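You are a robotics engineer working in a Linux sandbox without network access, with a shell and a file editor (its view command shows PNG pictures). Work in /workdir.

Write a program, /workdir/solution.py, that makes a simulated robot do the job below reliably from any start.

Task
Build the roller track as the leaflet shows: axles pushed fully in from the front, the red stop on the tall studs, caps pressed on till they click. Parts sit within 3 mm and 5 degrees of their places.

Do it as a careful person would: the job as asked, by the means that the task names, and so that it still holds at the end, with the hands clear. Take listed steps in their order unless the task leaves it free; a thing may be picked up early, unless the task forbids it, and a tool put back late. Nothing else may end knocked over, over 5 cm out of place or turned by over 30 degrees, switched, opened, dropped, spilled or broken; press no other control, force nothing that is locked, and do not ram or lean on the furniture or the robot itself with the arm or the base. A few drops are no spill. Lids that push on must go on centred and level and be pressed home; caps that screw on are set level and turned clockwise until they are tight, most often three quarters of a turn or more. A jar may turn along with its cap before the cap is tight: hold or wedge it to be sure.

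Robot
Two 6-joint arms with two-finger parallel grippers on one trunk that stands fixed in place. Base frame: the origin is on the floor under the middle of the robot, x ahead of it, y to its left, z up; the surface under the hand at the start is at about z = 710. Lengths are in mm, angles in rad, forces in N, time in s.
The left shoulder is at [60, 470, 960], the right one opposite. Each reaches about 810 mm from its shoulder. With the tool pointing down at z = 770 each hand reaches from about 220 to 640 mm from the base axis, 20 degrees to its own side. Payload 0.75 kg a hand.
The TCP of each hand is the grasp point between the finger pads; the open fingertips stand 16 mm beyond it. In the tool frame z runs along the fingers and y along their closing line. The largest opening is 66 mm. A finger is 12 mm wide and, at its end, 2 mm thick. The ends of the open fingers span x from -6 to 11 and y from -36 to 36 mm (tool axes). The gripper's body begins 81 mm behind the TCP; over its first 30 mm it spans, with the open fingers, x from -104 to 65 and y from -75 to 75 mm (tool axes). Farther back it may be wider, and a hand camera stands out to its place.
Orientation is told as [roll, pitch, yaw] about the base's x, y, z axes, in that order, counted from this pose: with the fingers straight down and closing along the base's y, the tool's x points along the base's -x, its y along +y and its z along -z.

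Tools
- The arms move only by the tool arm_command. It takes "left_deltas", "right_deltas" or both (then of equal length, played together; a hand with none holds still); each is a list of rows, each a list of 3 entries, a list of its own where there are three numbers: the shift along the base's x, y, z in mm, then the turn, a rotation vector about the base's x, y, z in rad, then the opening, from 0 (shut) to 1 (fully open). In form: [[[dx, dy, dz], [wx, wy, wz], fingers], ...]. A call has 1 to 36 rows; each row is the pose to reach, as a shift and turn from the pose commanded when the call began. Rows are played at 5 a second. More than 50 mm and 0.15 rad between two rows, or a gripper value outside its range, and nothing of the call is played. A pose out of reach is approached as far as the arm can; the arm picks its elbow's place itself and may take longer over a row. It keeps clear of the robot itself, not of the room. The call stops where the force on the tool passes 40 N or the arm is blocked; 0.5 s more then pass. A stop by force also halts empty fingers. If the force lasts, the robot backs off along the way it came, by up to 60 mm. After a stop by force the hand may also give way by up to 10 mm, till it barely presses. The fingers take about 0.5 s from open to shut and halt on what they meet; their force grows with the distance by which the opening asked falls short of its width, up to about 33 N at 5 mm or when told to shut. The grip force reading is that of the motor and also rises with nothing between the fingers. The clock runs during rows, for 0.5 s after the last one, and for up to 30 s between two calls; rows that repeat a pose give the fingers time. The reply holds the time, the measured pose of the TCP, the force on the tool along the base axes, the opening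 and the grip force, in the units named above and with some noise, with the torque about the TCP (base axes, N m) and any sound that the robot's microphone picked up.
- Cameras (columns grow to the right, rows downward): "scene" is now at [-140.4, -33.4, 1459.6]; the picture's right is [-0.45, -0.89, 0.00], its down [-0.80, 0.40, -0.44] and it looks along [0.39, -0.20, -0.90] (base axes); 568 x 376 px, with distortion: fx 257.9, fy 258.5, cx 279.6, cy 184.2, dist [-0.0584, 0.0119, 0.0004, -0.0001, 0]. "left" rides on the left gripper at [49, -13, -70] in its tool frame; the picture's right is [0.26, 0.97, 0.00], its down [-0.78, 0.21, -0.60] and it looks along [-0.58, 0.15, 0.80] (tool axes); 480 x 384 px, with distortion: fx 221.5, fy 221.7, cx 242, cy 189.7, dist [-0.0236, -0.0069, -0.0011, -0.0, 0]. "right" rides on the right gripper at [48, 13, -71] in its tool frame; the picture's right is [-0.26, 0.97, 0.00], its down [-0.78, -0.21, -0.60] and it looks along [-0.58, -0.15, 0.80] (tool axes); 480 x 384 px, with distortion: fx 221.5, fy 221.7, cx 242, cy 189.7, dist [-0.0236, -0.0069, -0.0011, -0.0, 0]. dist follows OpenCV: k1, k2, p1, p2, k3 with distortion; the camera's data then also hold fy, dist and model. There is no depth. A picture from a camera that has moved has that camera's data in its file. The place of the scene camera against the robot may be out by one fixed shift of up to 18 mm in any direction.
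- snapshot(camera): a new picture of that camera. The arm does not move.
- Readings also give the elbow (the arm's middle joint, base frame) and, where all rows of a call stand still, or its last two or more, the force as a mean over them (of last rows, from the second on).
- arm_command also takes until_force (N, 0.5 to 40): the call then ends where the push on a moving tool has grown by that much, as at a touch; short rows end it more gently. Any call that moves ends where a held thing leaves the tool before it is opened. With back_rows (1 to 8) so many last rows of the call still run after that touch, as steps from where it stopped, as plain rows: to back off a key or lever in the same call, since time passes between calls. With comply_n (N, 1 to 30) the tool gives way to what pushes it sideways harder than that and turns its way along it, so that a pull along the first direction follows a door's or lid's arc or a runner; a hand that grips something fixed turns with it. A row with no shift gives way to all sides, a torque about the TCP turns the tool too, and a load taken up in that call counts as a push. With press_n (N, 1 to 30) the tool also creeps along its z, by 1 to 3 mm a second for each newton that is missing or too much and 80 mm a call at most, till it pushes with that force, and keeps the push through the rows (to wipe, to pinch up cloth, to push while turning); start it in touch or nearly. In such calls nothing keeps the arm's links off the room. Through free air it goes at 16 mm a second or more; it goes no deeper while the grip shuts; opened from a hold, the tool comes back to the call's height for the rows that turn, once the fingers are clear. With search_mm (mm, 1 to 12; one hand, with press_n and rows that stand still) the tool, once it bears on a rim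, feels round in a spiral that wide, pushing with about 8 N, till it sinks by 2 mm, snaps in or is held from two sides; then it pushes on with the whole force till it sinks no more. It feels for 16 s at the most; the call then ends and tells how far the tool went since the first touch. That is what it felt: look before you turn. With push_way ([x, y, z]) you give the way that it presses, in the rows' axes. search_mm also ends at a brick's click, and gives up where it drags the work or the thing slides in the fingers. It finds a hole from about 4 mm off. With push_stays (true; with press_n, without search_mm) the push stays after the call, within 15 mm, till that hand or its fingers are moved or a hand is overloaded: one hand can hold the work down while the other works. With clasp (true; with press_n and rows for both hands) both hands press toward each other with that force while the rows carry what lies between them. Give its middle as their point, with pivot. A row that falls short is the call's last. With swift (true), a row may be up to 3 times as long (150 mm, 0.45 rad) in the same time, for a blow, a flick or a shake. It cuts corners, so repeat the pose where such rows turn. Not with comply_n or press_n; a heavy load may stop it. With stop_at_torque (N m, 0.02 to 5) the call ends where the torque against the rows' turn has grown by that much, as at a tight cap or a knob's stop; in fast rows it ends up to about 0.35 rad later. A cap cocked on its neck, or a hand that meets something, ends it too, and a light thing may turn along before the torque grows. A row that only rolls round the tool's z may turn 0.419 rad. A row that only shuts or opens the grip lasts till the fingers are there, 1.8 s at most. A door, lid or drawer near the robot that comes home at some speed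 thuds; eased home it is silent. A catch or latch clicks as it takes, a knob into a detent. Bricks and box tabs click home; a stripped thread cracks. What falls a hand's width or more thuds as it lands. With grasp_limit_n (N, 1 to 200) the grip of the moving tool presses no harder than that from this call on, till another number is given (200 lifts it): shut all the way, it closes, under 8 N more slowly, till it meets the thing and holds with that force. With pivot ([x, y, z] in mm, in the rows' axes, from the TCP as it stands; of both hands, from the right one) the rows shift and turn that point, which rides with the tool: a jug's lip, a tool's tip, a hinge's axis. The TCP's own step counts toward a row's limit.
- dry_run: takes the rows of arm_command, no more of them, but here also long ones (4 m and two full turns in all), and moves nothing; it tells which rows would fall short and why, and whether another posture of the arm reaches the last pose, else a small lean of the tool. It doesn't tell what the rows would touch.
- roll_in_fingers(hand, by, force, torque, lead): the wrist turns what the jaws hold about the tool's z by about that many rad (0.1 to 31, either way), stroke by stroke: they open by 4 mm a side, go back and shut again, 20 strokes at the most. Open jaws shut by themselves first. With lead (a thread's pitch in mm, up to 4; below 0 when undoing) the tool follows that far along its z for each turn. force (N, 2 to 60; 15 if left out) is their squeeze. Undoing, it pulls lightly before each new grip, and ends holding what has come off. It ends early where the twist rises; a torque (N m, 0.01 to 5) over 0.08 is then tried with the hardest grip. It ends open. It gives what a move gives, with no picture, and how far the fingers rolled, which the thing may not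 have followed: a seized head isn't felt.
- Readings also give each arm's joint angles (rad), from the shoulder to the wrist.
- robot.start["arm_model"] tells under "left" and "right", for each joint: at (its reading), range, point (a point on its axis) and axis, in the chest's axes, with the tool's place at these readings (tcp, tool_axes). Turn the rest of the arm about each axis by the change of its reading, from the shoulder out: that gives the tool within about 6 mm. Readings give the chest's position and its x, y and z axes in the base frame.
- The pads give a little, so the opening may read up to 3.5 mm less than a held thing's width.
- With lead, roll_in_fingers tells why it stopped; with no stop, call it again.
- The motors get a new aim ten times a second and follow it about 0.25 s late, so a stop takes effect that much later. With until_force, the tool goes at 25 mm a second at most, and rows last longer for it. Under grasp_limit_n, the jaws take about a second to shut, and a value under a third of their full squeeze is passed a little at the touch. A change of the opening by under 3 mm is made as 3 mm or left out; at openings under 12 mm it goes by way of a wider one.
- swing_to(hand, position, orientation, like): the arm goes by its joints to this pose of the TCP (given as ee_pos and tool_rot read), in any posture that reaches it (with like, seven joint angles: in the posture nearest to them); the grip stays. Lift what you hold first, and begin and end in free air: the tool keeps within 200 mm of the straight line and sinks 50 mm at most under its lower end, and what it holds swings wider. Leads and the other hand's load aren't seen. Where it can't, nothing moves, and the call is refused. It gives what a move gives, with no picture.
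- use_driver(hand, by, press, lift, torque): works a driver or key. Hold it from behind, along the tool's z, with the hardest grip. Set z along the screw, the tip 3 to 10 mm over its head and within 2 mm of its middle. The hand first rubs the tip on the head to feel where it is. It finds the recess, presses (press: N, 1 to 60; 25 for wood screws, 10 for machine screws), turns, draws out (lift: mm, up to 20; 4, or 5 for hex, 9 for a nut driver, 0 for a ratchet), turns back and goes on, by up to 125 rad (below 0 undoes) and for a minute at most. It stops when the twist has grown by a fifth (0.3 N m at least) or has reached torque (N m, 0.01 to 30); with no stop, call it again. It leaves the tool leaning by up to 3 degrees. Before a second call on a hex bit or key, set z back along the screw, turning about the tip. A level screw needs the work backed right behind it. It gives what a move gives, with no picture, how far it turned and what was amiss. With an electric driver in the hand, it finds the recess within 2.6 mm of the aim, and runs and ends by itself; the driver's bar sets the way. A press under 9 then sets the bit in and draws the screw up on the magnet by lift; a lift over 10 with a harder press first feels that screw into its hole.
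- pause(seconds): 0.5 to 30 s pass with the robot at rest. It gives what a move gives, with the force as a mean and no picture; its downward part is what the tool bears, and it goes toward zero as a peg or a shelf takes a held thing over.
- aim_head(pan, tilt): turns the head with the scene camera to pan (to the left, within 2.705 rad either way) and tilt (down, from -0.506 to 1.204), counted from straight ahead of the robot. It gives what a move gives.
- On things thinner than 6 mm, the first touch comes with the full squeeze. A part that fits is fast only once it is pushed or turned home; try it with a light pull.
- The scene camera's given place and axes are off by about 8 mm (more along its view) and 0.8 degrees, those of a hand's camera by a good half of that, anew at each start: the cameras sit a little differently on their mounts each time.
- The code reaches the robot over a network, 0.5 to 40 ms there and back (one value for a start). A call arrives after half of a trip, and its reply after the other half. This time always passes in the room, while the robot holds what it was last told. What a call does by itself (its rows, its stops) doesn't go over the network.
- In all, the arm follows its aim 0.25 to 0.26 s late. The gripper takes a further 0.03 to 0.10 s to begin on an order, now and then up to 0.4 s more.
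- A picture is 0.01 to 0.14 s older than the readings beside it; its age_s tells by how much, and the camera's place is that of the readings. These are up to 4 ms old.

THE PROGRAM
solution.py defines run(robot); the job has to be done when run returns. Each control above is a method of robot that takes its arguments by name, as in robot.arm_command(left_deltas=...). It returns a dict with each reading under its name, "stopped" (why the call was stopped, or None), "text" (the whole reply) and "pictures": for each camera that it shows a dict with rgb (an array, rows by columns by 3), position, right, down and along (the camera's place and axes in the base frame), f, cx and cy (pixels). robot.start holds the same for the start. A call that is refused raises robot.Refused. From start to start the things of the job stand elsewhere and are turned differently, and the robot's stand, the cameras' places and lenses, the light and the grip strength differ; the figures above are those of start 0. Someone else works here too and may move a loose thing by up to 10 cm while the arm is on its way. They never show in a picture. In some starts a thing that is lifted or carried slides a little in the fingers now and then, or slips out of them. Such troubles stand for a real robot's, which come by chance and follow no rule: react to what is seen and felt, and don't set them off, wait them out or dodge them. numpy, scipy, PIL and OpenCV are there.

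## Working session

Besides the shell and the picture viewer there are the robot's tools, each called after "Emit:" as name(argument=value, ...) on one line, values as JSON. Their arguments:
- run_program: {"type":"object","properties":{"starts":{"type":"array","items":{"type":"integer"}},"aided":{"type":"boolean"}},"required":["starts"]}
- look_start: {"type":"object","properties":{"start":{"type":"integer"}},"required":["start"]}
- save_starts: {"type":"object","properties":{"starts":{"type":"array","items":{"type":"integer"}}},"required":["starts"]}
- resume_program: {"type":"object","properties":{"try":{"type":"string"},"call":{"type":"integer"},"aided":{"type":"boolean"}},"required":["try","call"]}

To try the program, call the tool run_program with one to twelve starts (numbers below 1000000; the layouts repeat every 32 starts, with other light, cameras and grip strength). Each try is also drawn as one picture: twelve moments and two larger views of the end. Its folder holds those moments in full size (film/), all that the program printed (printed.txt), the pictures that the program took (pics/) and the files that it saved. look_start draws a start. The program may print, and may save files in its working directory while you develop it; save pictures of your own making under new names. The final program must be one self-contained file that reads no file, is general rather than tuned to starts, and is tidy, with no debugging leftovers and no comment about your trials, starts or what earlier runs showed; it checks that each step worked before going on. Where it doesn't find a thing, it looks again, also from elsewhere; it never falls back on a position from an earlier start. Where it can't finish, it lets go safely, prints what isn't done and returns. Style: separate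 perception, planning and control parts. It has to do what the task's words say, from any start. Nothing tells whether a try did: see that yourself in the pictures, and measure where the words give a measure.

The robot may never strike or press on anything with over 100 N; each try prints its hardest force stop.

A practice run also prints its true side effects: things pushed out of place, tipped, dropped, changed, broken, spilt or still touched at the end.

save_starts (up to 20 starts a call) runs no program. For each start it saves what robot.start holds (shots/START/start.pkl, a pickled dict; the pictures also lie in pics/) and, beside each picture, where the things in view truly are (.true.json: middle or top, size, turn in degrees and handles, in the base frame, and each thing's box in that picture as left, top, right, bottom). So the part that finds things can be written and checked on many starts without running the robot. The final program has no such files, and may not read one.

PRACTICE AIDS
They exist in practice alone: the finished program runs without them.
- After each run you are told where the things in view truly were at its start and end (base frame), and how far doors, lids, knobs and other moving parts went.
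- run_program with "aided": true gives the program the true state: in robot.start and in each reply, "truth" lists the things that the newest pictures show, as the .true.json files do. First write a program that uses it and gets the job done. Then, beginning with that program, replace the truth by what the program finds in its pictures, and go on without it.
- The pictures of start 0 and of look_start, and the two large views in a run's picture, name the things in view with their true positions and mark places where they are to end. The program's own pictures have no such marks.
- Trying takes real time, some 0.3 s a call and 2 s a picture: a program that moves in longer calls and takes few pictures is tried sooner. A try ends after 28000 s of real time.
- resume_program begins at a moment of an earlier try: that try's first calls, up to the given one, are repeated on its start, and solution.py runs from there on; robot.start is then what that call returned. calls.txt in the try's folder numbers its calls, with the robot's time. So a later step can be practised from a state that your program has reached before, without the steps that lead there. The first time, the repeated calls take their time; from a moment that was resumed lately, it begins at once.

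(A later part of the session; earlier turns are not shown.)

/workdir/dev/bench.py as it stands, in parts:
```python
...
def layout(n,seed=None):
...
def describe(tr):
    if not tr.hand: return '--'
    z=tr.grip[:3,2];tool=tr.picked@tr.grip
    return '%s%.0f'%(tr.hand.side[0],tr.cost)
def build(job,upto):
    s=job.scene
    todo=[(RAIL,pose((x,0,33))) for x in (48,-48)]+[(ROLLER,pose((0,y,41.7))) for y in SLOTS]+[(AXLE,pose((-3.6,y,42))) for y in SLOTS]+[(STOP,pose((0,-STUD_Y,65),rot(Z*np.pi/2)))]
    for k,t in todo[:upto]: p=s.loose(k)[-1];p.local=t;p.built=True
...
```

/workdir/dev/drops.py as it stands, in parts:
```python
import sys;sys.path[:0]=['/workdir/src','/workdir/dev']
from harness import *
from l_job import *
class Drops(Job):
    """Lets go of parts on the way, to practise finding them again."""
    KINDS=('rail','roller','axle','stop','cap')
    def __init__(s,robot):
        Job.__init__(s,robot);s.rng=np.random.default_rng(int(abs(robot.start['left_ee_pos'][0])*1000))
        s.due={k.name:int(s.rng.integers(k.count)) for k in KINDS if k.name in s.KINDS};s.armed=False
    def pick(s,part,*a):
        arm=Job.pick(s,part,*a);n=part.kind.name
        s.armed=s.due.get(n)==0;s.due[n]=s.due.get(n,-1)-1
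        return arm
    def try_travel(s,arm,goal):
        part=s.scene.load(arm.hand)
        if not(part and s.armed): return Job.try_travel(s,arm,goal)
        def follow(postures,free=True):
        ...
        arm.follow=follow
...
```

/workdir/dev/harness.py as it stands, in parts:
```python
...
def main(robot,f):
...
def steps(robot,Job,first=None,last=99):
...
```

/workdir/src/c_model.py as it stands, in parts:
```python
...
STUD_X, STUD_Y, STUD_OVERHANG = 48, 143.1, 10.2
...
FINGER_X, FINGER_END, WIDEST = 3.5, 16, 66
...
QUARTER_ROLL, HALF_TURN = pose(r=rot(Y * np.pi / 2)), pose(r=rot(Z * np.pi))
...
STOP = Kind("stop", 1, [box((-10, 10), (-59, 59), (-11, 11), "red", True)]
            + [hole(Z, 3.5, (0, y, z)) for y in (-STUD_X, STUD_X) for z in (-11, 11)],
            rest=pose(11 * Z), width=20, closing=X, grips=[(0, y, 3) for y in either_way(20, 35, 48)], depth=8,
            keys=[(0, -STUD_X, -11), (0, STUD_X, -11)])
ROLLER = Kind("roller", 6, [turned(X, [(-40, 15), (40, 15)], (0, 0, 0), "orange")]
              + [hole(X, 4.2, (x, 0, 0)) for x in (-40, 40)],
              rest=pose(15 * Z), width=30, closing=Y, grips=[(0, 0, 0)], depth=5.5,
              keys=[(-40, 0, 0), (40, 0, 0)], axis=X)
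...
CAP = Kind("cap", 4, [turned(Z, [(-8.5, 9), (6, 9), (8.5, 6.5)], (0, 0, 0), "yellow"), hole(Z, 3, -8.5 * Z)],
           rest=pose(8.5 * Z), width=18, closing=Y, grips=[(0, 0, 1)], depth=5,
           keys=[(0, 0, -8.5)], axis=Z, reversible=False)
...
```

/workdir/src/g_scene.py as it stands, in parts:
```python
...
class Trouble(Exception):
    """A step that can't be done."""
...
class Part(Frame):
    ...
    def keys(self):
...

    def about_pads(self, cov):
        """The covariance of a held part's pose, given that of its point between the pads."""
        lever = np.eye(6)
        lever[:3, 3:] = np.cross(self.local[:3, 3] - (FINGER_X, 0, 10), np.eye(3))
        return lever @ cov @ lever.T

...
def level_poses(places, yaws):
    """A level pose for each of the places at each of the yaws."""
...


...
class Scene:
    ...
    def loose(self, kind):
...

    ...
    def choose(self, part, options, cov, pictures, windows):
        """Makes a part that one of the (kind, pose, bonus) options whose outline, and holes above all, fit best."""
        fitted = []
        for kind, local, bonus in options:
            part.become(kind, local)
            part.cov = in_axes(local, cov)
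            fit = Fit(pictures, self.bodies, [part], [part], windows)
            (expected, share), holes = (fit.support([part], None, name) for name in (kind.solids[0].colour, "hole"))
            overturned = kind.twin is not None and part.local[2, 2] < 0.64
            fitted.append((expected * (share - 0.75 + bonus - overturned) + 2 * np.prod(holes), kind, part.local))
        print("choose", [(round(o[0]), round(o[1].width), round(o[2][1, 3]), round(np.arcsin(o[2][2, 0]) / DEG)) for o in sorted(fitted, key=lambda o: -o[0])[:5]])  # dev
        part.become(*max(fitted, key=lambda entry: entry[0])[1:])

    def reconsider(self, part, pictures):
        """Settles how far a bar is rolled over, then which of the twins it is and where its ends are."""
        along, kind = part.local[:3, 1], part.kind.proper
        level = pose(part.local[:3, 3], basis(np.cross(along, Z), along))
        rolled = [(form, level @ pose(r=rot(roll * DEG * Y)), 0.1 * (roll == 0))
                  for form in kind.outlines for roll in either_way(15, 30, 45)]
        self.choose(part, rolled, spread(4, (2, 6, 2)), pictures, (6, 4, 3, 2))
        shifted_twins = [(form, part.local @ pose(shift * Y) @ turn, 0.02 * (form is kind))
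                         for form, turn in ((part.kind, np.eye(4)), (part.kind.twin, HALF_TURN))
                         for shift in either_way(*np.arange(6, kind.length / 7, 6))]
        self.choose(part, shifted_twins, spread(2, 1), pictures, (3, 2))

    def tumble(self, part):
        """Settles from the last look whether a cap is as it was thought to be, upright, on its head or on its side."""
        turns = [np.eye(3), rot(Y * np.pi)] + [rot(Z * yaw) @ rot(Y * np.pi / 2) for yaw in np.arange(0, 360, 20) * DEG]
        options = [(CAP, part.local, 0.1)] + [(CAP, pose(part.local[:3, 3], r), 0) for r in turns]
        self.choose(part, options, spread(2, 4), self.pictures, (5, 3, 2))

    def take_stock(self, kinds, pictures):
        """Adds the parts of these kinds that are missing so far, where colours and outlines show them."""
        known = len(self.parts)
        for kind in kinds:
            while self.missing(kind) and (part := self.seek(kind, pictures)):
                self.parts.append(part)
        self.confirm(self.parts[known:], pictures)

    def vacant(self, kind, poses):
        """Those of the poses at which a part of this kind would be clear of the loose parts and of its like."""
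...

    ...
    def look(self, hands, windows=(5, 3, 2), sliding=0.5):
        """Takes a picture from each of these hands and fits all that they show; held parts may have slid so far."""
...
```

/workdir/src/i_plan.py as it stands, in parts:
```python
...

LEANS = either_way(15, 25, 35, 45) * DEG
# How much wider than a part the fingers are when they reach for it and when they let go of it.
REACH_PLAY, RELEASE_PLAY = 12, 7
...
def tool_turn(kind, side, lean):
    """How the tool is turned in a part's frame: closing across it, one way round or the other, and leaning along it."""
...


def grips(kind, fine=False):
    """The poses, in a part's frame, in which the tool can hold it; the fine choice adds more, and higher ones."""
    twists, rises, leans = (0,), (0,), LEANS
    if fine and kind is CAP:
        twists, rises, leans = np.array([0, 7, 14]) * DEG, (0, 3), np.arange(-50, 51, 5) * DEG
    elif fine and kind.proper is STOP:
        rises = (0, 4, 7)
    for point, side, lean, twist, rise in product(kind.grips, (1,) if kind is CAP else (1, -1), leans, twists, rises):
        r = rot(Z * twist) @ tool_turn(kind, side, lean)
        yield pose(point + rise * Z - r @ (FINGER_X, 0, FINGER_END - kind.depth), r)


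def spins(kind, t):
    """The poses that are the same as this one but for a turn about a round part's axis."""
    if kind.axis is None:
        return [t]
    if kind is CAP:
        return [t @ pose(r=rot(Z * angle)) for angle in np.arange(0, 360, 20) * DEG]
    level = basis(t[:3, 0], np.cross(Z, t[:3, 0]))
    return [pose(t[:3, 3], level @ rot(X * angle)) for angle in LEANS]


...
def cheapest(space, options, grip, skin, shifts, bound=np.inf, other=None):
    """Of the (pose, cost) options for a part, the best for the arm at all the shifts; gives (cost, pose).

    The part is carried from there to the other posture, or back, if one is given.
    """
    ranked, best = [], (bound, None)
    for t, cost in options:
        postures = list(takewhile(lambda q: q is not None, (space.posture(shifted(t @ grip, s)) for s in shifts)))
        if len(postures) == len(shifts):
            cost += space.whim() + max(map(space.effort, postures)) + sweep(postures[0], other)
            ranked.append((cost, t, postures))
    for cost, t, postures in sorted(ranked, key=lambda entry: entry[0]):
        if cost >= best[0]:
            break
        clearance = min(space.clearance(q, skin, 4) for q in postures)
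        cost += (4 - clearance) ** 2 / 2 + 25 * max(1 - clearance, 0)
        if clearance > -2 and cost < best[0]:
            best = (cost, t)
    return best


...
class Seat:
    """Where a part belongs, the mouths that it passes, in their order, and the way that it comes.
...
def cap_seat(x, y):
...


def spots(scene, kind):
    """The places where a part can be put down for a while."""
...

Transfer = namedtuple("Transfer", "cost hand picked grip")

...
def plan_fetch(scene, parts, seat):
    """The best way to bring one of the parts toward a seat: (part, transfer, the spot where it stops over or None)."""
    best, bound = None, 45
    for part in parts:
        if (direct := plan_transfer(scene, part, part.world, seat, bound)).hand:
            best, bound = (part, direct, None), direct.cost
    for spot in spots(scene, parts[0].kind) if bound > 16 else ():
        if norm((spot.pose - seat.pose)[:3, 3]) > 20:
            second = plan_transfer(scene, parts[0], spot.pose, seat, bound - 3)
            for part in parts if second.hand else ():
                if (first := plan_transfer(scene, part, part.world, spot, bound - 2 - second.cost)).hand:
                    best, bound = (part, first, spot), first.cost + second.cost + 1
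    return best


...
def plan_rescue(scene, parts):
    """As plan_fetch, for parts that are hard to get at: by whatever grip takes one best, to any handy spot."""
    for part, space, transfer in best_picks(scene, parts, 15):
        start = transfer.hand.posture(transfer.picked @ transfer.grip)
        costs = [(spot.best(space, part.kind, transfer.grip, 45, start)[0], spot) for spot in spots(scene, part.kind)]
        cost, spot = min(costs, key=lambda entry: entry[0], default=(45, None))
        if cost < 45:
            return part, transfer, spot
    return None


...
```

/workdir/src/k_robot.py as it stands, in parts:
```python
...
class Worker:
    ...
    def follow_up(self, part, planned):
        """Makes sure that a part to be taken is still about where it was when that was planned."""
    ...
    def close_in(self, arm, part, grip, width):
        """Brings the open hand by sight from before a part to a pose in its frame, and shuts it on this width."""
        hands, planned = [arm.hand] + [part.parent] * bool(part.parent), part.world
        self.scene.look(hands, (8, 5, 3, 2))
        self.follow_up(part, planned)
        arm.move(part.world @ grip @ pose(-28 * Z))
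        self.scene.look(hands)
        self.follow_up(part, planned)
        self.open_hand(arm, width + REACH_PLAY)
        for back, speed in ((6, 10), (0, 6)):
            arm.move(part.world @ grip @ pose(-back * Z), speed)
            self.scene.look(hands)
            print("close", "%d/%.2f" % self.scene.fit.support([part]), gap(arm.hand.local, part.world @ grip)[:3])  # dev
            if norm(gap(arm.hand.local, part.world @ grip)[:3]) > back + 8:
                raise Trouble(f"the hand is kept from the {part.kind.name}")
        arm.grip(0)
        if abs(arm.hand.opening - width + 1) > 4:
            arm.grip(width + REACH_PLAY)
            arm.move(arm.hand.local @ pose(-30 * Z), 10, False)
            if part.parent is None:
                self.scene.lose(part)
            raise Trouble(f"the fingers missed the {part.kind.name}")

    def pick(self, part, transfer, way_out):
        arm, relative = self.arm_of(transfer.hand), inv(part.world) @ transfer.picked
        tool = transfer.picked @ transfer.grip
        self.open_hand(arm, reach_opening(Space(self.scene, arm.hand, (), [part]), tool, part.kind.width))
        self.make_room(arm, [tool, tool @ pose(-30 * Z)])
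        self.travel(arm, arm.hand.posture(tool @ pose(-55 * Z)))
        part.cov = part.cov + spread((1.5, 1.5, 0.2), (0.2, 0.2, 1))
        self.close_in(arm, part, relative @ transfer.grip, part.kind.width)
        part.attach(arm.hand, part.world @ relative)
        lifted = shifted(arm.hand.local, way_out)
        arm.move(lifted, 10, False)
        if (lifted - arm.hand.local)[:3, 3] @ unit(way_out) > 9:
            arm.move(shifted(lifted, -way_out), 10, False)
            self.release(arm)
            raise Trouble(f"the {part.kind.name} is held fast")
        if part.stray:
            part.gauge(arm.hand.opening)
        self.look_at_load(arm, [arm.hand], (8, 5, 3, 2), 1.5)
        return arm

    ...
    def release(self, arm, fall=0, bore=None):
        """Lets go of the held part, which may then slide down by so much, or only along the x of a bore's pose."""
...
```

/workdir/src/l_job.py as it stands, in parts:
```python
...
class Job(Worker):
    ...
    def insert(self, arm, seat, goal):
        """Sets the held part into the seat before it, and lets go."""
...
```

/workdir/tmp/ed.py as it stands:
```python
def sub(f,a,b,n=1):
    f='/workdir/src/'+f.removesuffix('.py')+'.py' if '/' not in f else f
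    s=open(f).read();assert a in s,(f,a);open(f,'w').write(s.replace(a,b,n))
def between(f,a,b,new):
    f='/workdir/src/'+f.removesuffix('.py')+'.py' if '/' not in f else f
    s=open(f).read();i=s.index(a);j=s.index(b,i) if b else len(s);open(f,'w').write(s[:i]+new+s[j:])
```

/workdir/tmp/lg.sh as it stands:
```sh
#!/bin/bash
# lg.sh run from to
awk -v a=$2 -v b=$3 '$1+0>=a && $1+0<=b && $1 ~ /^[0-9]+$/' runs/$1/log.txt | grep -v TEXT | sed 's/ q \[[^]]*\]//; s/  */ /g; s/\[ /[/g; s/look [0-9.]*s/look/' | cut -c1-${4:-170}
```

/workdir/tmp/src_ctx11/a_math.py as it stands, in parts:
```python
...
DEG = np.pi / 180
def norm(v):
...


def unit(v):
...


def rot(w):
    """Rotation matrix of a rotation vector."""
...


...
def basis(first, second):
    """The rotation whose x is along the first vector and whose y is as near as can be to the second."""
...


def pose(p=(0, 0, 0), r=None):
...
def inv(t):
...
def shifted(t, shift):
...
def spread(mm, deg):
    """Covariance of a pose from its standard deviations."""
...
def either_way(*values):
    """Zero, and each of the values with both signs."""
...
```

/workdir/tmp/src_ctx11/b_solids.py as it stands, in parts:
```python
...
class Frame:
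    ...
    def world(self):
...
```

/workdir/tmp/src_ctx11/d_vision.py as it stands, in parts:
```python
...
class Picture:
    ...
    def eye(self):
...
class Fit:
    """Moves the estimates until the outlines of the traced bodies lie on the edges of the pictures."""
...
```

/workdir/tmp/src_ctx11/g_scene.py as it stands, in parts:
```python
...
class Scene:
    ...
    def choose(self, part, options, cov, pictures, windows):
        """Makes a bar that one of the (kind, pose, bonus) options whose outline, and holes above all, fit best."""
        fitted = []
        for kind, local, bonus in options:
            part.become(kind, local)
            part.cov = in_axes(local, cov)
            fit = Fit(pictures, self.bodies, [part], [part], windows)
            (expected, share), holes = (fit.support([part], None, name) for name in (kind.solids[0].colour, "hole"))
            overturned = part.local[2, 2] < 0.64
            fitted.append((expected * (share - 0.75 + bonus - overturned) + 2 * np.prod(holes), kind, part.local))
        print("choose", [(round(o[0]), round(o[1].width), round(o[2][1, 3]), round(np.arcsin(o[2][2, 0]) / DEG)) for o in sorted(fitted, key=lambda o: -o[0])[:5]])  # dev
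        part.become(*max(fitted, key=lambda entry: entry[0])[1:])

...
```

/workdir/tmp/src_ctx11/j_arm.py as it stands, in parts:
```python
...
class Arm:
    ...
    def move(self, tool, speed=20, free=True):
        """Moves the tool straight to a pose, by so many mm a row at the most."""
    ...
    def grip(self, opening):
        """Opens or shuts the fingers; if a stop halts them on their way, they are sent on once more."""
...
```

```bash
cd /workdir; python3 - <<'E'
import sys;sys.path.insert(0,'tmp')
from ed import *
sub('g_scene','kind.twin is not None and part.local[2, 2] < 0.64','part.local[2, 2] < 0.64')
sub('g_scene','"""Makes a part that one of the','"""Makes a bar that one of the')
between('g_scene','    def tumble(','    def take_stock(','''    def tumble(self, part):
        """Settles from a close look whether a cap is as it was thought to be, upright, on its head or on its side."""
        sideways = [rot(Z * yaw) @ rot(Y * np.pi / 2) for yaw in np.arange(0, 360, 20) * DEG]
        thought, fitted = part.local, []
        for turn in [thought[:3, :3], np.eye(3), rot(Y * np.pi)] + sideways:
            part.local, part.cov = pose(thought[:3, 3], turn), spread((3, 3, 1), (1, 1, 6))
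            fit = Fit(self.pictures, self.bodies, [part], [part], (5, 3, 2, 2))
            fitted.append((fit.sharpness() + 0.15 * (not fitted), part.local, fit))
        print("tumble", [round(100 * entry[0]) for entry in fitted])  # dev
        _, part.local, self.fit = max(fitted, key=lambda entry: entry[0])

''')
open('src/d_vision.py','a').write('''
    def sharpness(self):
        """From 0 to 1: how closely the traced outlines lie on edges."""
        hits = [(edges.quality > 0) * np.exp(-(edges.residual / 0.7) ** 2) for edges in self.edges]
        return np.concatenate(hits).mean() if hits else 0
''')
sub('g_scene','''    def about_pads(''','''    def unrolled(self):
        """The pose of a bar once it is rolled upright about the line of its keys."""
        turn = basis(np.cross(self.world[:3, 1], Z), self.world[:3, 1])
        return pose(self.keys.mean(0) - turn @ self.kind.keys.mean(0), turn)

    def about_pads(''')
sub('g_scene','''        along, kind = part.local[:3, 1], part.kind.proper
        level = pose(part.local[:3, 3], basis(np.cross(along, Z), along))
''','''        kind, level = part.kind.proper, pose(part.local[:3, 3], part.unrolled()[:3, :3])
''')
sub('k_robot','''        self.scene.look(hands, (8, 5, 3, 2))
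        self.follow_up(part, planned)
''','''        self.scene.look(hands, (8, 5, 3, 2))
        if part.kind is CAP and part.stray:
            self.scene.tumble(part)
        self.follow_up(part, planned)
''')
between('k_robot','        lifted = shifted(arm.hand.local, way_out)','        if part.stray:\n            part.gauge','''        if not self.lift(arm, way_out):
            if part.kind.twin:
                arm.move(part.unrolled() @ inv(part.local), 6, False)
            if not self.lift(arm, way_out):
                self.release(arm)
                raise Trouble(f"the {part.kind.name} is held fast")
''')
sub('k_robot','''    def pick(self, part, transfer, way_out):
''','''    def lift(self, arm, way_out):
        """Shifts the hand, and brings it back if what it holds does not give; tells whether that came free."""
        start = arm.hand.local
        arm.move(shifted(start, way_out), 10, False)
        free = (arm.hand.local - start)[:3, 3] @ unit(way_out) > norm(way_out) - 9
        if not free:
            arm.move(start, 10, False)
        return free

    def pick(self, part, transfer, way_out):
        """Takes a part up by a shift; a bar that is cocked on a stud is rolled upright first. Gives the arm."""
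''')
between('i_plan','    twists, rises, leans = (0,), (0,), LEANS','def spins(','''    twists, offsets, leans = (0,), [0 * Z], LEANS
    if fine and kind is CAP:
        twists, offsets, leans = np.array([0, 7, 14]) * DEG, np.outer((0, 3), Z), np.arange(-50, 51, 5) * DEG
    elif fine and kind.proper is STOP:
        offsets = np.outer((0, 4, 7), Z)
    elif fine and kind is ROLLER:
        offsets = np.outer(either_way(16, 30), X)
    sides, leans = ((1,), np.r_[leans, FALLEN_LEANS]) if kind is CAP else ((1, -1), leans)
    for point, side, lean, twist, offset in product(kind.grips, sides, leans, twists, offsets):
        r = rot(Z * twist) @ tool_turn(kind, side, lean)
        yield pose(point + offset - r @ (FINGER_X, 0, FINGER_END - kind.depth), r)


''')
sub('i_plan','the fine choice adds more, and higher ones.','the fine choice adds more, and off-centre ones.')
sub('i_plan','''LEANS = either_way(15, 25, 35, 45) * DEG
''','''# How far the tool leans from a part's upright: in general, and on a cap that has fallen over.
LEANS, FALLEN_LEANS = either_way(15, 25, 35, 45) * DEG, either_way(70, 90, 110, 135)[1:] * DEG
''')
sub('i_plan','''    for t, cost in options:
        postures = list(''','''    for t, cost in (option for option in options if (option[0] @ grip)[2, 2] < -0.4):
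        postures = list(''')
sub('i_plan','''Transfer = namedtuple(''','''def side_spots(scene, part):
    """For a cap that has fallen over, the places where it can be laid on its side with its top toward a hand."""
    if part.kind is not CAP or part.world[2, 2] > 0.7:
        return []
    poses = level_poses([(-135, y, CAP.width / 2) for y in (0, 80, -80)], np.array([90, 135, 225, 270]) * DEG)
    return [Seat(t) for t in scene.vacant(CAP, poses @ QUARTER_ROLL)]


Transfer = namedtuple(''')
sub('i_plan','for spot in spots(scene, parts[0].kind) if bound > 16','for spot in spots(scene, parts[0].kind) + side_spots(scene, parts[0]) if bound > 16')
E
grep -n "def basis" -A6 src/a_math.py; cat > tmp/c8.py <<'E'
from bench import *
rng=np.random.default_rng(int(sys.argv[1]))
for n in (19,3,10,0,1,12):
  for rep in range(3):
    job,c=layout(n);s=job.scene;build(job,15);p=s.loose(CAP)[0];p.stray=True
    while True:
        xy=rng.uniform((-160,-220),(112,260))
        if abs(xy[0])>80 or abs(xy[1])>175: break
    yaw=rng.uniform(-180,180);head=rep==2
    p.local=pose((*xy,8.5),rot(Y*np.pi)) if head else pose((*xy,9),rot(Z*yaw*DEG))@QUARTER_ROLL
    row=[];t=time.time();seat=cap_seat(48,-STUD_Y)
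    for k in range(4):
        plan=plan_fetch(s,[p],seat) or plan_rescue(s,[p])
        if not plan: row.append('NONE');break
        row.append(describe(plan[1])+' lean%.0f'%np.degrees(np.arccos(-plan[1].grip[2,2])))
        if not plan[2]: break
        p.local=plan[2].pose;row.append('->%s%s'%(p.local[:2,3],'side' if p.local[2,2]<0.5 else 'up'))
    print(n,xy.round(),'head' if head else round(yaw),*row,'%.0fs'%(time.time()-t),flush=True)
E
(PYTHONPATH=$PYTHONPATH:tmp:dev python3 tmp/c8.py 1 > tmp/a.txt 2>&1 & PYTHONPATH=$PYTHONPATH:tmp:dev python3 tmp/c8.py 2 > tmp/b.txt 2>&1; wait); cat tmp/a.txt tmp/b.txt
```

```text
34:def basis(first, second):
35-    """The rotation whose x is along the first vector and whose y is as near as can be to the second."""
36-    third = unit(np.cross(first, second))
37-    return np.c_[unit(first), np.cross(third, unit(first)), third]
38-
39-
40-def pose(p=(0, 0, 0), r=None):
19 [-21. 236.] -128 l24 lean70 ->[-135.    0.]side r11 lean45 10s
19 [ 98. -70.] -28 NONE 10s
19 [ -11. -207.] head NONE 10s
3 [-89. 140.] -79 l16 lean135 ->[-135.   80.]side r14 lean45 12s
3 [-28. 251.] 166 l51 lean50 ->[-135.  120.]up r1 lean15 13s
3 [ -85. -143.] head NONE 11s
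10 [  7. 220.] -166 l22 lean90 ->[-135.   80.]side r15 lean45 10s
10 [-143.   88.] 127 r7 lean110 ->[-135.  -80.]side r15 lean45 9s
10 [-120.  173.] head NONE 11s
0 [-138.  191.] 130 r19 lean90 ->[-135.    0.]side r14 lean45 13s
0 [ -85. -217.] 52 NONE 16s
0 [ 36. 181.] head NONE 13s
1 [-101.   87.] 110 r3 lean90 ->[-135.  -80.]side r12 lean45 10s
1 [ 102. -148.] -6 r24 lean90 ->[-135.  -80.]side r12 lean45 10s
1 [ 83. -17.] head NONE 10s
12 [-153.  103.] 151 r1 lean90 ->[-135.    0.]side r10 lean45 8s
12 [ 65. 205.] 58 NONE 12s
12 [-93. 149.] head NONE 13s
19 [-89. -77.] 113 r22 lean50 ->[ 100. -175.]up r4 lean15 14s
19 [-135.   68.] 82 r3 lean90 ->[-135.  -80.]side r10 lean45 8s
19 [-109. -194.] head NONE 11s
3 [-119.  -12.] 61 r0 lean90 ->[-135.   80.]side r10 lean45 7s
3 [103. 108.] -39 NONE 11s
3 [-109.  -54.] head NONE 11s
10 [ 82. 152.] -65 NONE 10s
10 [91.  6.] 70 NONE 11s
10 [-131. -170.] head NONE 11s
0 [ 81. 106.] 126 NONE 14s
0 [83. 75.] 119 NONE 14s
0 [-101. -172.] head NONE 13s
1 [ 84. 181.] -41 NONE 11s
1 [105.  64.] 96 NONE 12s
1 [-113. -133.] head NONE 10s
12 [-129. -210.] 120 r78 lean50 ->[ 100. -175.]up r1 lean15 15s
12 [-133.   -4.] -4 r2 lean90 ->[-135.   80.]side r11 lean45 8s
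12 [ 95. 140.] head NONE 12s
```

```bash
cd /workdir; python3 - <<'E'
import sys;sys.path.insert(0,'tmp')
from ed import *
between('i_plan','def side_spots(','Transfer = namedtuple(','''def stopovers(scene, part):
    """The spots for a part; a cap that has fallen over can also be laid on its side there, to be taken another way."""
    if part.kind is not CAP or part.world[2, 2] > 0.7:
        return spots(scene, part.kind)
    poses = level_poses([(-135, y, CAP.width / 2) for y in (60, -60)], np.arange(0, 360, 45) * DEG)
    return spots(scene, CAP) + [Seat(t) for t in scene.vacant(CAP, poses @ QUARTER_ROLL)]


''')
sub('i_plan','spots(scene, parts[0].kind) + side_spots(scene, parts[0]) if','stopovers(scene, parts[0]) if')
sub('i_plan','for spot in spots(scene, part.kind)]\n        cost, spot = min','for spot in stopovers(scene, part)]\n        cost, spot = min')
E
(PYTHONPATH=$PYTHONPATH:tmp:dev python3 tmp/c8.py 1 > tmp/a.txt 2>&1 & PYTHONPATH=$PYTHONPATH:tmp:dev python3 tmp/c8.py 2 > tmp/b.txt 2>&1; wait); cat tmp/a.txt tmp/b.txt | sed 's/->\[[^]]*\]/>/g'
```

```text
19 [-21. 236.] -128 l15 lean70 >side r14 lean45 11s
19 [ 98. -70.] -28 NONE 11s
19 [ -11. -207.] head r62 lean135 >side r5 lean90 >side r14 lean45 19s
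3 [-89. 140.] -79 r4 lean90 >side r3 lean90 >side r10 lean45 24s
3 [-28. 251.] 166 l51 lean50 >up r1 lean15 14s
3 [ -85. -143.] head r22 lean135 >side r5 lean90 >side r10 lean45 20s
10 [  7. 220.] -166 l3 lean90 >side r4 lean90 >side r12 lean45 >up r2 lean15 28s
10 [-143.   88.] 127 r6 lean90 >side r12 lean45 >up r2 lean15 17s
10 [-120.  173.] head l22 lean135 >side r6 lean90 >side r4 lean90 >side r12 lean45 >up 34s
0 [-138.  191.] 130 r19 lean90 >side r12 lean45 >up r1 lean0 20s
0 [ -85. -217.] 52 r92 lean90 >side r0 lean90 >side r12 lean45 >up r1 lean0 32s
0 [ 36. 181.] head r28 lean135 >side r4 lean70 >side r13 lean45 >up r1 lean0 30s
1 [-101.   87.] 110 r3 lean90 >side r38 lean45 18s
1 [ 102. -148.] -6 r2 lean90 >side r0 lean90 >side r2 lean90 >side r38 lean45 38s
1 [ 83. -17.] head NONE 11s
12 [-153.  103.] 151 r1 lean90 >side r10 lean45 9s
12 [ 65. 205.] 58 l21 lean90 >side r1 lean90 >side r10 lean45 21s
12 [-93. 149.] head l22 lean135 >side r5 lean90 >side r10 lean45 21s
19 [-89. -77.] 113 r22 lean50 >up r4 lean15 14s
19 [-135.   68.] 82 r3 lean90 >side r10 lean45 7s
19 [-109. -194.] head r22 lean135 >side r3 lean90 >side r10 lean45 18s
3 [-119.  -12.] 61 r0 lean90 >side r10 lean45 10s
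3 [103. 108.] -39 NONE 12s
3 [-109.  -54.] head r22 lean135 >side r5 lean90 >side r10 lean45 20s
10 [ 82. 152.] -65 l58 lean110 >side r4 lean90 >side r12 lean45 >up r2 lean15 26s
10 [91.  6.] 70 NONE 11s
10 [-131. -170.] head r22 lean135 >side r6 lean90 >side r4 lean90 >side r12 lean45 >up 35s
0 [ 81. 106.] 126 NONE 14s
0 [83. 75.] 119 NONE 14s
0 [-101. -172.] head r22 lean135 >side r4 lean70 >side r13 lean45 >up r1 lean0 29s
1 [ 84. 181.] -41 l3 lean110 >side r0 lean90 >side r0 lean90 >side r2 lean90 >side 39s
1 [105.  64.] 96 r11 lean110 >side r2 lean90 >side r38 lean45 28s
1 [-113. -133.] head r22 lean135 >side r0 lean90 >side r2 lean90 >side r38 lean45 38s
12 [-129. -210.] 120 r59 lean90 >side r1 lean90 >side r10 lean45 22s
12 [-133.   -4.] -4 r2 lean90 >side r10 lean45 11s
12 [ 95. 140.] head NONE 12s
```

```bash
cd /workdir; for s in 322 339; do grep "checkpoint" runs/044_start$s/log.txt | awk '{printf "%s:%s ", $5,$1}'; echo; done; sed -n '/^def load/,/^def steps/p' dev/harness.py | head -24
```

```text
survey;:30 bring_forward;:31 rail;:77 rail;:172 roller;:232 roller;:269 roller;:307 roller;:348 roller;:386 roller;:426 axle;:504 axle;:581 axle;:725 axle;:798 axle;:881 axle;:950 stop;:1067 cap;:1110 
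survey;:20 bring_forward;:21 rail;:165 rail;:215 roller;:270 roller;:352 roller;:418 roller;:525 
def load(path,robot):
    import c_model
    class Un(pickle.Unpickler):
        def persistent_load(s,i): return robot if i=='robot' else None if i=='none' else getattr(c_model,i[5:])
    job,STATE['n']=Un(open(path,'rb')).load();job.scene.pictures=[]
    if not hasattr(job.scene,'last_seen'): job.scene.last_seen={}
    if not hasattr(job,'clicks_before'): job.clicks_before={}
    for a in job.arms:
        if not hasattr(a,'clicks'): a.clicks=0
    for p in job.scene.parts: p.solids=p.kind.solids;p.firm=getattr(p,'firm',False)
    job.scene.kit.solids,job.scene.room.solids=kit_solids(),room_solids()
    for h in job.scene.hands:
        h.solids=hand_solids()+[camera_solid()]
        for f,s in zip(h.fingers,(-1,1)): f.solids=finger_solids(s)
    return job
def main(robot,f):
    for m in list(sys.modules.values()):
        if getattr(m,'__file__',None) and '/workdir/src' in m.__file__: m.print=say
    pickle.dump({k:v for k,v in robot.start.items() if k!='truth'},open('start.pkl','wb'))
    try: f(Spy(robot))
    except Exception: say(traceback.format_exc());builtins._print(traceback.format_exc().splitlines()[-1][:200])
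    else: builtins._print(' '*1500)
```

```bash
cd /workdir; cat > solution.py <<'E'
import sys;sys.path[:0]=['/workdir/src','/workdir/dev']
from drops import *
def run(robot):
    t=robot.start['time'];main(robot, lambda r: steps(r, Drops, last=3 if t<100 else 9 if t<1000 else 99))
E
```

```text
(no output)
```

Emit:
resume_program(try="runs/044_start327", call=21)

```text
start 327: the program ran to its end; ended at 235 s after 137 calls; force stops 0; side effects: none; picture: runs/045_start327/film.png
truly, at the start (base frame, mm): blue side rail middle [308.0, -205.0, 743.0], turned -90.0 degrees; blue side rail middle [356.0, -205.0, 743.0], turned -90.0 degrees; orange roller middle [339.0, 111.0, 737.0], turned -90.0 degrees; headed axle middle [354.0, -420.0, 734.0], turned -90.0 degrees; orange roller middle [339.0, 53.0, 737.0], turned -90.0 degrees; headed axle middle [354.0, -470.0, 734.0], turned -90.0 degrees; orange roller middle [338.0, -5.0, 737.0], turned -90.0 degrees; headed axle middle [354.0, -520.0, 734.0], turned -90.0 degrees; orange roller middle [451.0, 111.0, 737.0], turned -90.0 degrees; headed axle middle [506.0, -420.0, 734.0], turned -90.0 degrees; orange roller middle [451.0, 53.0, 737.0], turned -90.0 degrees; headed axle middle [506.0, -470.0, 734.0], turned -90.0 degrees; orange roller middle [450.0, -5.0, 737.0], turned -90.0 degrees; headed axle middle [506.0, -520.0, 734.0], turned -90.0 degrees; red end stop middle [571.0, -205.0, 733.0], turned -90.0 degrees; yellow stud cap middle [533.0, 131.0, 730.0], turned 26.0 degrees
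truly, at the end (base frame, mm): blue side rail middle [516.0, -205.0, 755.0], turned 90.0 degrees; blue side rail middle [420.0, -206.0, 755.0], turned -90.0 degrees; orange roller middle [338.0, 111.0, 737.0], turned -90.0 degrees; headed axle middle [354.0, -420.0, 734.0], turned -90.0 degrees; orange roller middle [338.0, 53.0, 737.0], turned -90.0 degrees; headed axle middle [354.0, -470.0, 734.0], turned -90.0 degrees; orange roller middle [338.0, -5.0, 737.0], turned -90.0 degrees; headed axle middle [354.0, -520.0, 734.0], turned -90.0 degrees; orange roller middle [450.0, 111.0, 737.0], turned -90.0 degrees; headed axle middle [506.0, -420.0, 734.0], turned -90.0 degrees; orange roller middle [450.0, 53.0, 737.0], turned -90.0 degrees; headed axle middle [506.0, -470.0, 734.0], turned -90.0 degrees; orange roller middle [450.0, -5.0, 737.0], turned -90.0 degrees; headed axle middle [506.0, -520.0, 734.0], turned -90.0 degrees; red end stop middle [571.0, -205.0, 733.0], turned -90.0 degrees; yellow stud cap middle [533.0, 131.0, 730.0], turned 26.0 degrees
```

Emit:
resume_program(try="runs/044_start339", call=418)

```text
start 339: the program ran to its end; ended at 874 s after 209 calls; force stops 0; side effects: none; picture: runs/046_start339/film.png
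truly, at the start (base frame, mm): blue side rail middle [359.0, -105.0, 743.0], turned -90.0 degrees; blue side rail middle [317.0, -22.0, 743.0], turned 91.0 degrees; orange roller middle [389.0, 211.0, 737.0], turned -90.0 degrees; headed axle middle [404.0, -319.0, 734.0], turned -90.0 degrees; orange roller middle [389.0, 153.0, 737.0], turned -90.0 degrees; headed axle middle [404.0, -369.0, 734.0], turned -90.0 degrees; orange roller middle [389.0, 95.0, 737.0], turned -90.0 degrees; headed axle middle [404.0, -419.0, 734.0], turned -90.0 degrees; orange roller middle [501.0, 211.0, 737.0], turned -90.0 degrees; headed axle middle [556.0, -319.0, 734.0], turned -90.0 degrees; orange roller middle [501.0, 153.0, 737.0], turned -90.0 degrees; headed axle middle [556.0, -369.0, 734.0], turned -90.0 degrees; orange roller middle [501.0, 95.0, 737.0], turned -90.0 degrees; headed axle middle [556.0, -419.0, 734.0], turned -90.0 degrees; red end stop middle [622.0, -105.0, 733.0], turned -90.0 degrees; yellow stud cap middle [581.0, 230.0, 730.0], turned 175.0 degrees
truly, at the end (base frame, mm): blue side rail middle [470.0, -106.0, 755.0], turned -90.0 degrees; blue side rail middle [567.0, -105.0, 755.0], turned -90.0 degrees; orange roller middle [518.0, -85.0, 762.0], turned -90.0 degrees; headed axle middle [404.0, -319.0, 734.0], turned -90.0 degrees; orange roller middle [518.0, -41.0, 762.0], turned -90.0 degrees; headed axle middle [404.0, -369.0, 734.0], turned -90.0 degrees; orange roller middle [519.0, -209.0, 762.0], turned -90.0 degrees; headed axle middle [404.0, -419.0, 734.0], turned -90.0 degrees; orange roller middle [517.0, -169.0, 763.0], turned -90.0 degrees; headed axle middle [556.0, -320.0, 734.0], turned -90.0 degrees; orange roller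 middle [518.0, -127.0, 762.0], turned -90.0 degrees; headed axle middle [556.0, -369.0, 734.0], turned -90.0 degrees; orange roller middle [519.0, -1.0, 762.0], turned -90.0 degrees; headed axle middle [556.0, -419.0, 734.0], turned -90.0 degrees; red end stop middle [621.0, -105.0, 733.0], turned -90.0 degrees; yellow stud cap middle [581.0, 230.0, 730.0], turned 175.0 degrees
```

Emit:
resume_program(try="runs/044_start322", call=1110)

```text
start 322: the program ran to its end; ended at 1837 s after 176 calls; force stops 0; side effects: none; picture: runs/047_start322/film.png
truly, at the start (base frame, mm): blue side rail middle [258.0, -255.0, 743.0], turned -90.0 degrees; blue side rail middle [306.0, -255.0, 743.0], turned -90.0 degrees; orange roller middle [289.0, 61.0, 737.0], turned -90.0 degrees; headed axle middle [304.0, -470.0, 734.0], turned -90.0 degrees; orange roller middle [289.0, 3.0, 737.0], turned -90.0 degrees; headed axle middle [304.0, -520.0, 734.0], turned -90.0 degrees; orange roller middle [288.0, -55.0, 737.0], turned -90.0 degrees; headed axle middle [304.0, -570.0, 734.0], turned -90.0 degrees; orange roller middle [401.0, 61.0, 737.0], turned -90.0 degrees; headed axle middle [456.0, -470.0, 734.0], turned -90.0 degrees; orange roller middle [401.0, 3.0, 737.0], turned -90.0 degrees; headed axle middle [456.0, -520.0, 734.0], turned -90.0 degrees; orange roller middle [400.0, -55.0, 737.0], turned -90.0 degrees; headed axle middle [456.0, -570.0, 734.0], turned -90.0 degrees; red end stop middle [521.0, -255.0, 733.0], turned -90.0 degrees; yellow stud cap middle [492.0, 81.0, 730.0], turned 31.0 degrees
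truly, at the end (base frame, mm): blue side rail middle [371.0, -254.0, 755.0], turned -90.0 degrees; blue side rail middle [467.0, -255.0, 755.0], turned -90.0 degrees; orange roller middle [420.0, -234.0, 763.0], turned -90.0 degrees; headed axle middle [415.0, -234.0, 764.0], turned -90.0 degrees; orange roller middle [420.0, -318.0, 763.0], turned -90.0 degrees; headed axle middle [415.0, -191.0, 764.0], turned -90.0 degrees; orange roller middle [420.0, -360.0, 763.0], turned -90.0 degrees; headed axle middle [415.0, -276.0, 764.0], turned -90.0 degrees; orange roller middle [420.0, -149.0, 763.0], turned -90.0 degrees; headed axle middle [415.0, -149.0, 764.0], turned -90.0 degrees; orange roller middle [420.0, -191.0, 763.0], turned -90.0 degrees; headed axle middle [414.0, -360.0, 764.0], turned -90.0 degrees; orange roller middle [420.0, -276.0, 763.0], turned -90.0 degrees; headed axle middle [414.0, -318.0, 764.0], turned -90.0 degrees; red end stop middle [419.0, -398.0, 787.0], turned 0.0 degrees; yellow stud cap middle [492.0, 81.0, 730.0], turned 31.0 degrees
FAILED 19 the hand is kept from the cap
```

```bash
cd /workdir; for r in runs/045* runs/046* runs/047*; do echo $r; grep -h "DROPPED\|TROUBLE\|STOPPED\|FAILED\|tumble\|fetch\|placed\|snap\|Error" $r/log.txt | cut -c1-130; done
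```

```text
runs/045_start327
  21   47.6 fetch 3.3 right [-160.2    0.1   21. ] None
  34   64.1 DROPPED rail 14 15 [ 44.8  -2.  134.5]
  36   66.0 TROUBLE 0 the rail slipped out of the fingers
  43   77.8 fetch 8.3 right [-7.4  0.3 34.3] None
 104  160.3 placed rail 289/0.83 [0.2 0.6]
 105  161.7 fetch 1.7 right [-112.3    0.    20.9] None
 155  222.6 placed rail 301/0.98 [0.2 0.8]
runs/046_start339
 418  582.5 fetch 5.4 left [-130.4  316.3   15.4] [ -0.2 105.   40.7]
 433  614.6 DROPPED roller 9 15 [-36.8 164.2  90.3]
 435  617.2 TROUBLE 0 the roller slipped out of the fingers
 442  627.2 fetch 2.2 left [-43.9 171.8  21.6] [-129.5  316.    15. ]
 470  670.6 fetch 7.4 left [-129.5  314.8   15.1] [ -0.1 105.   40.7]
 512  733.4 fetch 14.6 right [ -1.3 105.9  40.8] None
 549  776.6 placed roller 175/0.89 [0.4 0.9]
 550  778.0 fetch 10.3 left [-130.2  258.5   15.2] None
 588  829.5 placed roller 123/0.95 [-0.2  0.8]
 589  830.8 fetch 9.5 left [-19.2 199.4  15.1] None
 624  862.3 placed roller 134/0.97 [-0.6  1.6]
runs/047_start322
1110 1569.5 fetch 7.8 right [ 80.1 224.5   7.5] None
1125 1590.5 DROPPED cap 10 18 [ 70.4  -8.3 101.5]
1127 1592.4 TROUBLE 0 the cap slipped out of the fingers
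1134 1606.1 fetch 2.3 right [115.2 -13.    9.5] None
1136 1612.5 tumble [55, 42, 38, 55, 56, 32, 19, 31, 29, 28, 54, 77, 79, 67, 30, 25, 35, 30, 25, 34, 55]
1136 1612.5 TROUBLE 1 a place is out of reach
1136 1612.5 fetch 9.0 right [114.9 -13.3   8.3] [-135.   60.    9.]
1138 1630.8 tumble [78, 34, 26, 49, 45, 19, 63, 56, 42, 22, 30, 61, 60, 47, 17, 51, 50, 40, 38, 34, 50]
1163 1658.7 fetch 12.9 right [-135.    61.6    8.6] None
1166 1668.0 tumble [103, 67, 57, 26, 37, 30, 75, 87, 87, 86, 32, 44, 28, 38, 27, 51, 66, 66, 52, 23, 33]
1194 1704.3 placed cap 63/0.95 [-2.8  0.8]
1206 1720.4 TEXT arm_command heard: snap
1208 1722.6 fetch 9.5 right [ 80.4 272.8   7.7] None
1216 1732.7 TROUBLE 0 the hand is kept from the cap
1223 1740.9 fetch 11.7 right [ 81.  273.7   7.4] None
1231 1755.3 TROUBLE 1 the hand is kept from the cap
1232 1756.4 fetch 14.5 right [ 80.7 273.5   7.2] None
1239 1763.2 TROUBLE 2 the hand is kept from the cap
1240 1764.3 fetch 13.8 right [ 81.1 273.2   7.1] None
1247 1771.6 TROUBLE 3 the hand is kept from the cap
1248 1772.8 fetch 14.6 right [ 81.  273.7   7.3] None
1256 1786.6 TROUBLE 4 the hand is kept from the cap
1257 1787.8 fetch 14.9 right [ 80.4 273.1   7.2] None
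1265 1801.9 TROUBLE 5 the hand is kept from the cap
1266 1803.1 fetch 11.1 right [ 80.9 273.2   7.4] None
1273 1809.9 TROUBLE 6 the hand is kept from the cap
1274 1811.1 fetch 12.7 right [ 80.7 273.4   7.6] None
1282 1824.6 TROUBLE 7 the hand is kept from the cap
1282 1824.6 FAILED 19 the hand is kept from the cap
```

```bash
cd /workdir && bash tmp/lg.sh 047_start322 1208 1240 220 | head -80
```

```text
1208 1722.6 == checkpoint cap; resume call 1208 cpu 30
1208 1722.6 === step 19 cap [48. 143.1]
1208 1722.6 fetch 9.5 right [80.4 272.8 7.7] None
1210 1729.5 move r 21 miss [-0.1 -0.3 0.6 -0.2 -0.1 -0. ] F [0.9, -0.3, 2.2] w 66.0
1211 1729.5 look kit 193/0.88 r [-0.1 -0. 0.5 -0. 0. 0.1]
1211 1729.5 target cap 30/1.00 [0.4 0.6 -0.2]
1212 1730.4 move r 2 miss [-10.2 -13.1 15.8 -0.4 0.1 0. ] F [-4.3, -4.8, 1.7] w 66.0
1213 1730.4 look kit 184/0.88 r [-0. -0.5 -0.1 -0.1 0.1 -0. ]
1213 1730.4 target cap 28/1.00 [0.6 0.9 -0.3]
1215 1732.7 move r 5 miss [-21.3 -26.4 29.3 -0.7 0.9 0.3] F [-4.6, -4.0, 1.5] w 30.0
1216 1732.7 look kit 171/0.93 r [0.1 0.1 0.4 -0. -0. 0. ]
1216 1732.7 close 31/1.00 [-23.1 -29.2 34.6]
1216 1732.7 TROUBLE 0 the hand is kept from the cap
1217 1733.5 move l 3 miss [2.8 -12.5 -20.2 -0. 0.2 -0. ] F [0.5, -3.0, 2.8] w 66.0
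1218 1734.7 move l 3 miss [4.2 -11.8 -44. 1.9 0.4 -0. ] F [3.3, -15.7, 1.1] w 66.0
1219 1735.8 move l 3 miss [4.8 -12. -39.8 1.2 0.8 0.1] F [2.4, -13.9, 1.2] w 66.0
1220 1737.2 move r 3 miss [-17.7 -24.7 35.1 -0.4 0.3 0.1] F [4.8, 4.7, -2.2] w 30.0
1221 1738.6 move r 3 miss [-17.4 -23.5 35.4 -0.2 0.1 0.1] F [4.8, 4.7, -1.8] w 30.0
1222 1739.9 move r 3 miss [-17.8 -24.7 31.8 -0.7 0.7 -0.2] F [2.1, 2.2, -2.5] w 30.0
1223 1740.9 fetch 11.7 right [81. 273.7 7.4] None
1224 1748.2 move l 30 miss [3.8 -16.1 -46.9 1.7 1.1 -0.4] F [5.1, -3.6, -0.5] w 66.0
1225 1750.7 move r 9 miss [-19.6 -25.9 29.8 -0.7 0.6 0.1] F [-5.5, -6.7, 0.7] w 66.0
1226 1750.7 look kit 209/0.78 r [0.2 -0.1 1. 0.1 -0.1 0. ]
1226 1750.7 target cap 21/1.00 [-0.4 -0.1 -0.1]
1227 1752.3 move r 4 miss [-23.4 -26.1 28. -1.2 0.8 -0.2] F [-5.1, -6.4, 1.4] w 66.0
1228 1752.3 look kit 193/0.80 r [-0.7 0.1 -0.1 -0. 0.1 0. ]
1228 1752.3 target cap 25/1.00 [-0.2 -0.2 -0.2]
1230 1755.3 move r 7 miss [-21.7 -24.4 28.2 -1.2 0.9 -0.1] F [-5.8, -6.1, 1.0] w 30.0
1231 1755.3 look kit 142/0.82 r [0.3 -0.1 0.4 -0.1 -0.1 0. ]
1231 1755.3 close 24/1.00 [-22.8 -26.5 33.9]
1231 1755.3 TROUBLE 1 the hand is kept from the cap
1232 1756.4 fetch 14.5 right [80.7 273.5 7.2] None
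1233 1758.7 move r 5 miss [-24.9 -27.7 1.4 -2.5 2.4 0.2] F [0.8, -1.0, -3.0] w 66.0
1234 1758.7 look kit 250/0.83 r [-0.2 -0.6 0.3 -0.1 0.1 -0.1]
1234 1758.7 target cap 24/1.00 [0.2 -0.2 -0.1]
1235 1760.1 move r 3 miss [-18.2 -26.3 26.2 -1.4 0.9 -0.1] F [-4.6, -5.1, 2.0] w 66.0
1236 1760.1 look kit 213/0.90 r [-0.3 0.9 0.3 0.1 0.1 0.1]
1236 1760.1 target cap 25/1.00 [0.4 -0.5 -0.2]
1238 1763.2 move r 7 miss [-20.3 -26.7 25.6 -1.2 1.3 0.3] F [-4.7, -6.8, 1.8] w 30.0
1239 1763.2 look kit 132/0.97 r [0.1 -0.6 -0. -0. 0. 0. ]
1239 1763.2 close 16/1.00 [-22.2 -28.9 30.8]
1239 1763.2 TROUBLE 2 the hand is kept from the cap
1240 1764.3 fetch 13.8 right [81.1 273.2 7.1] None
```

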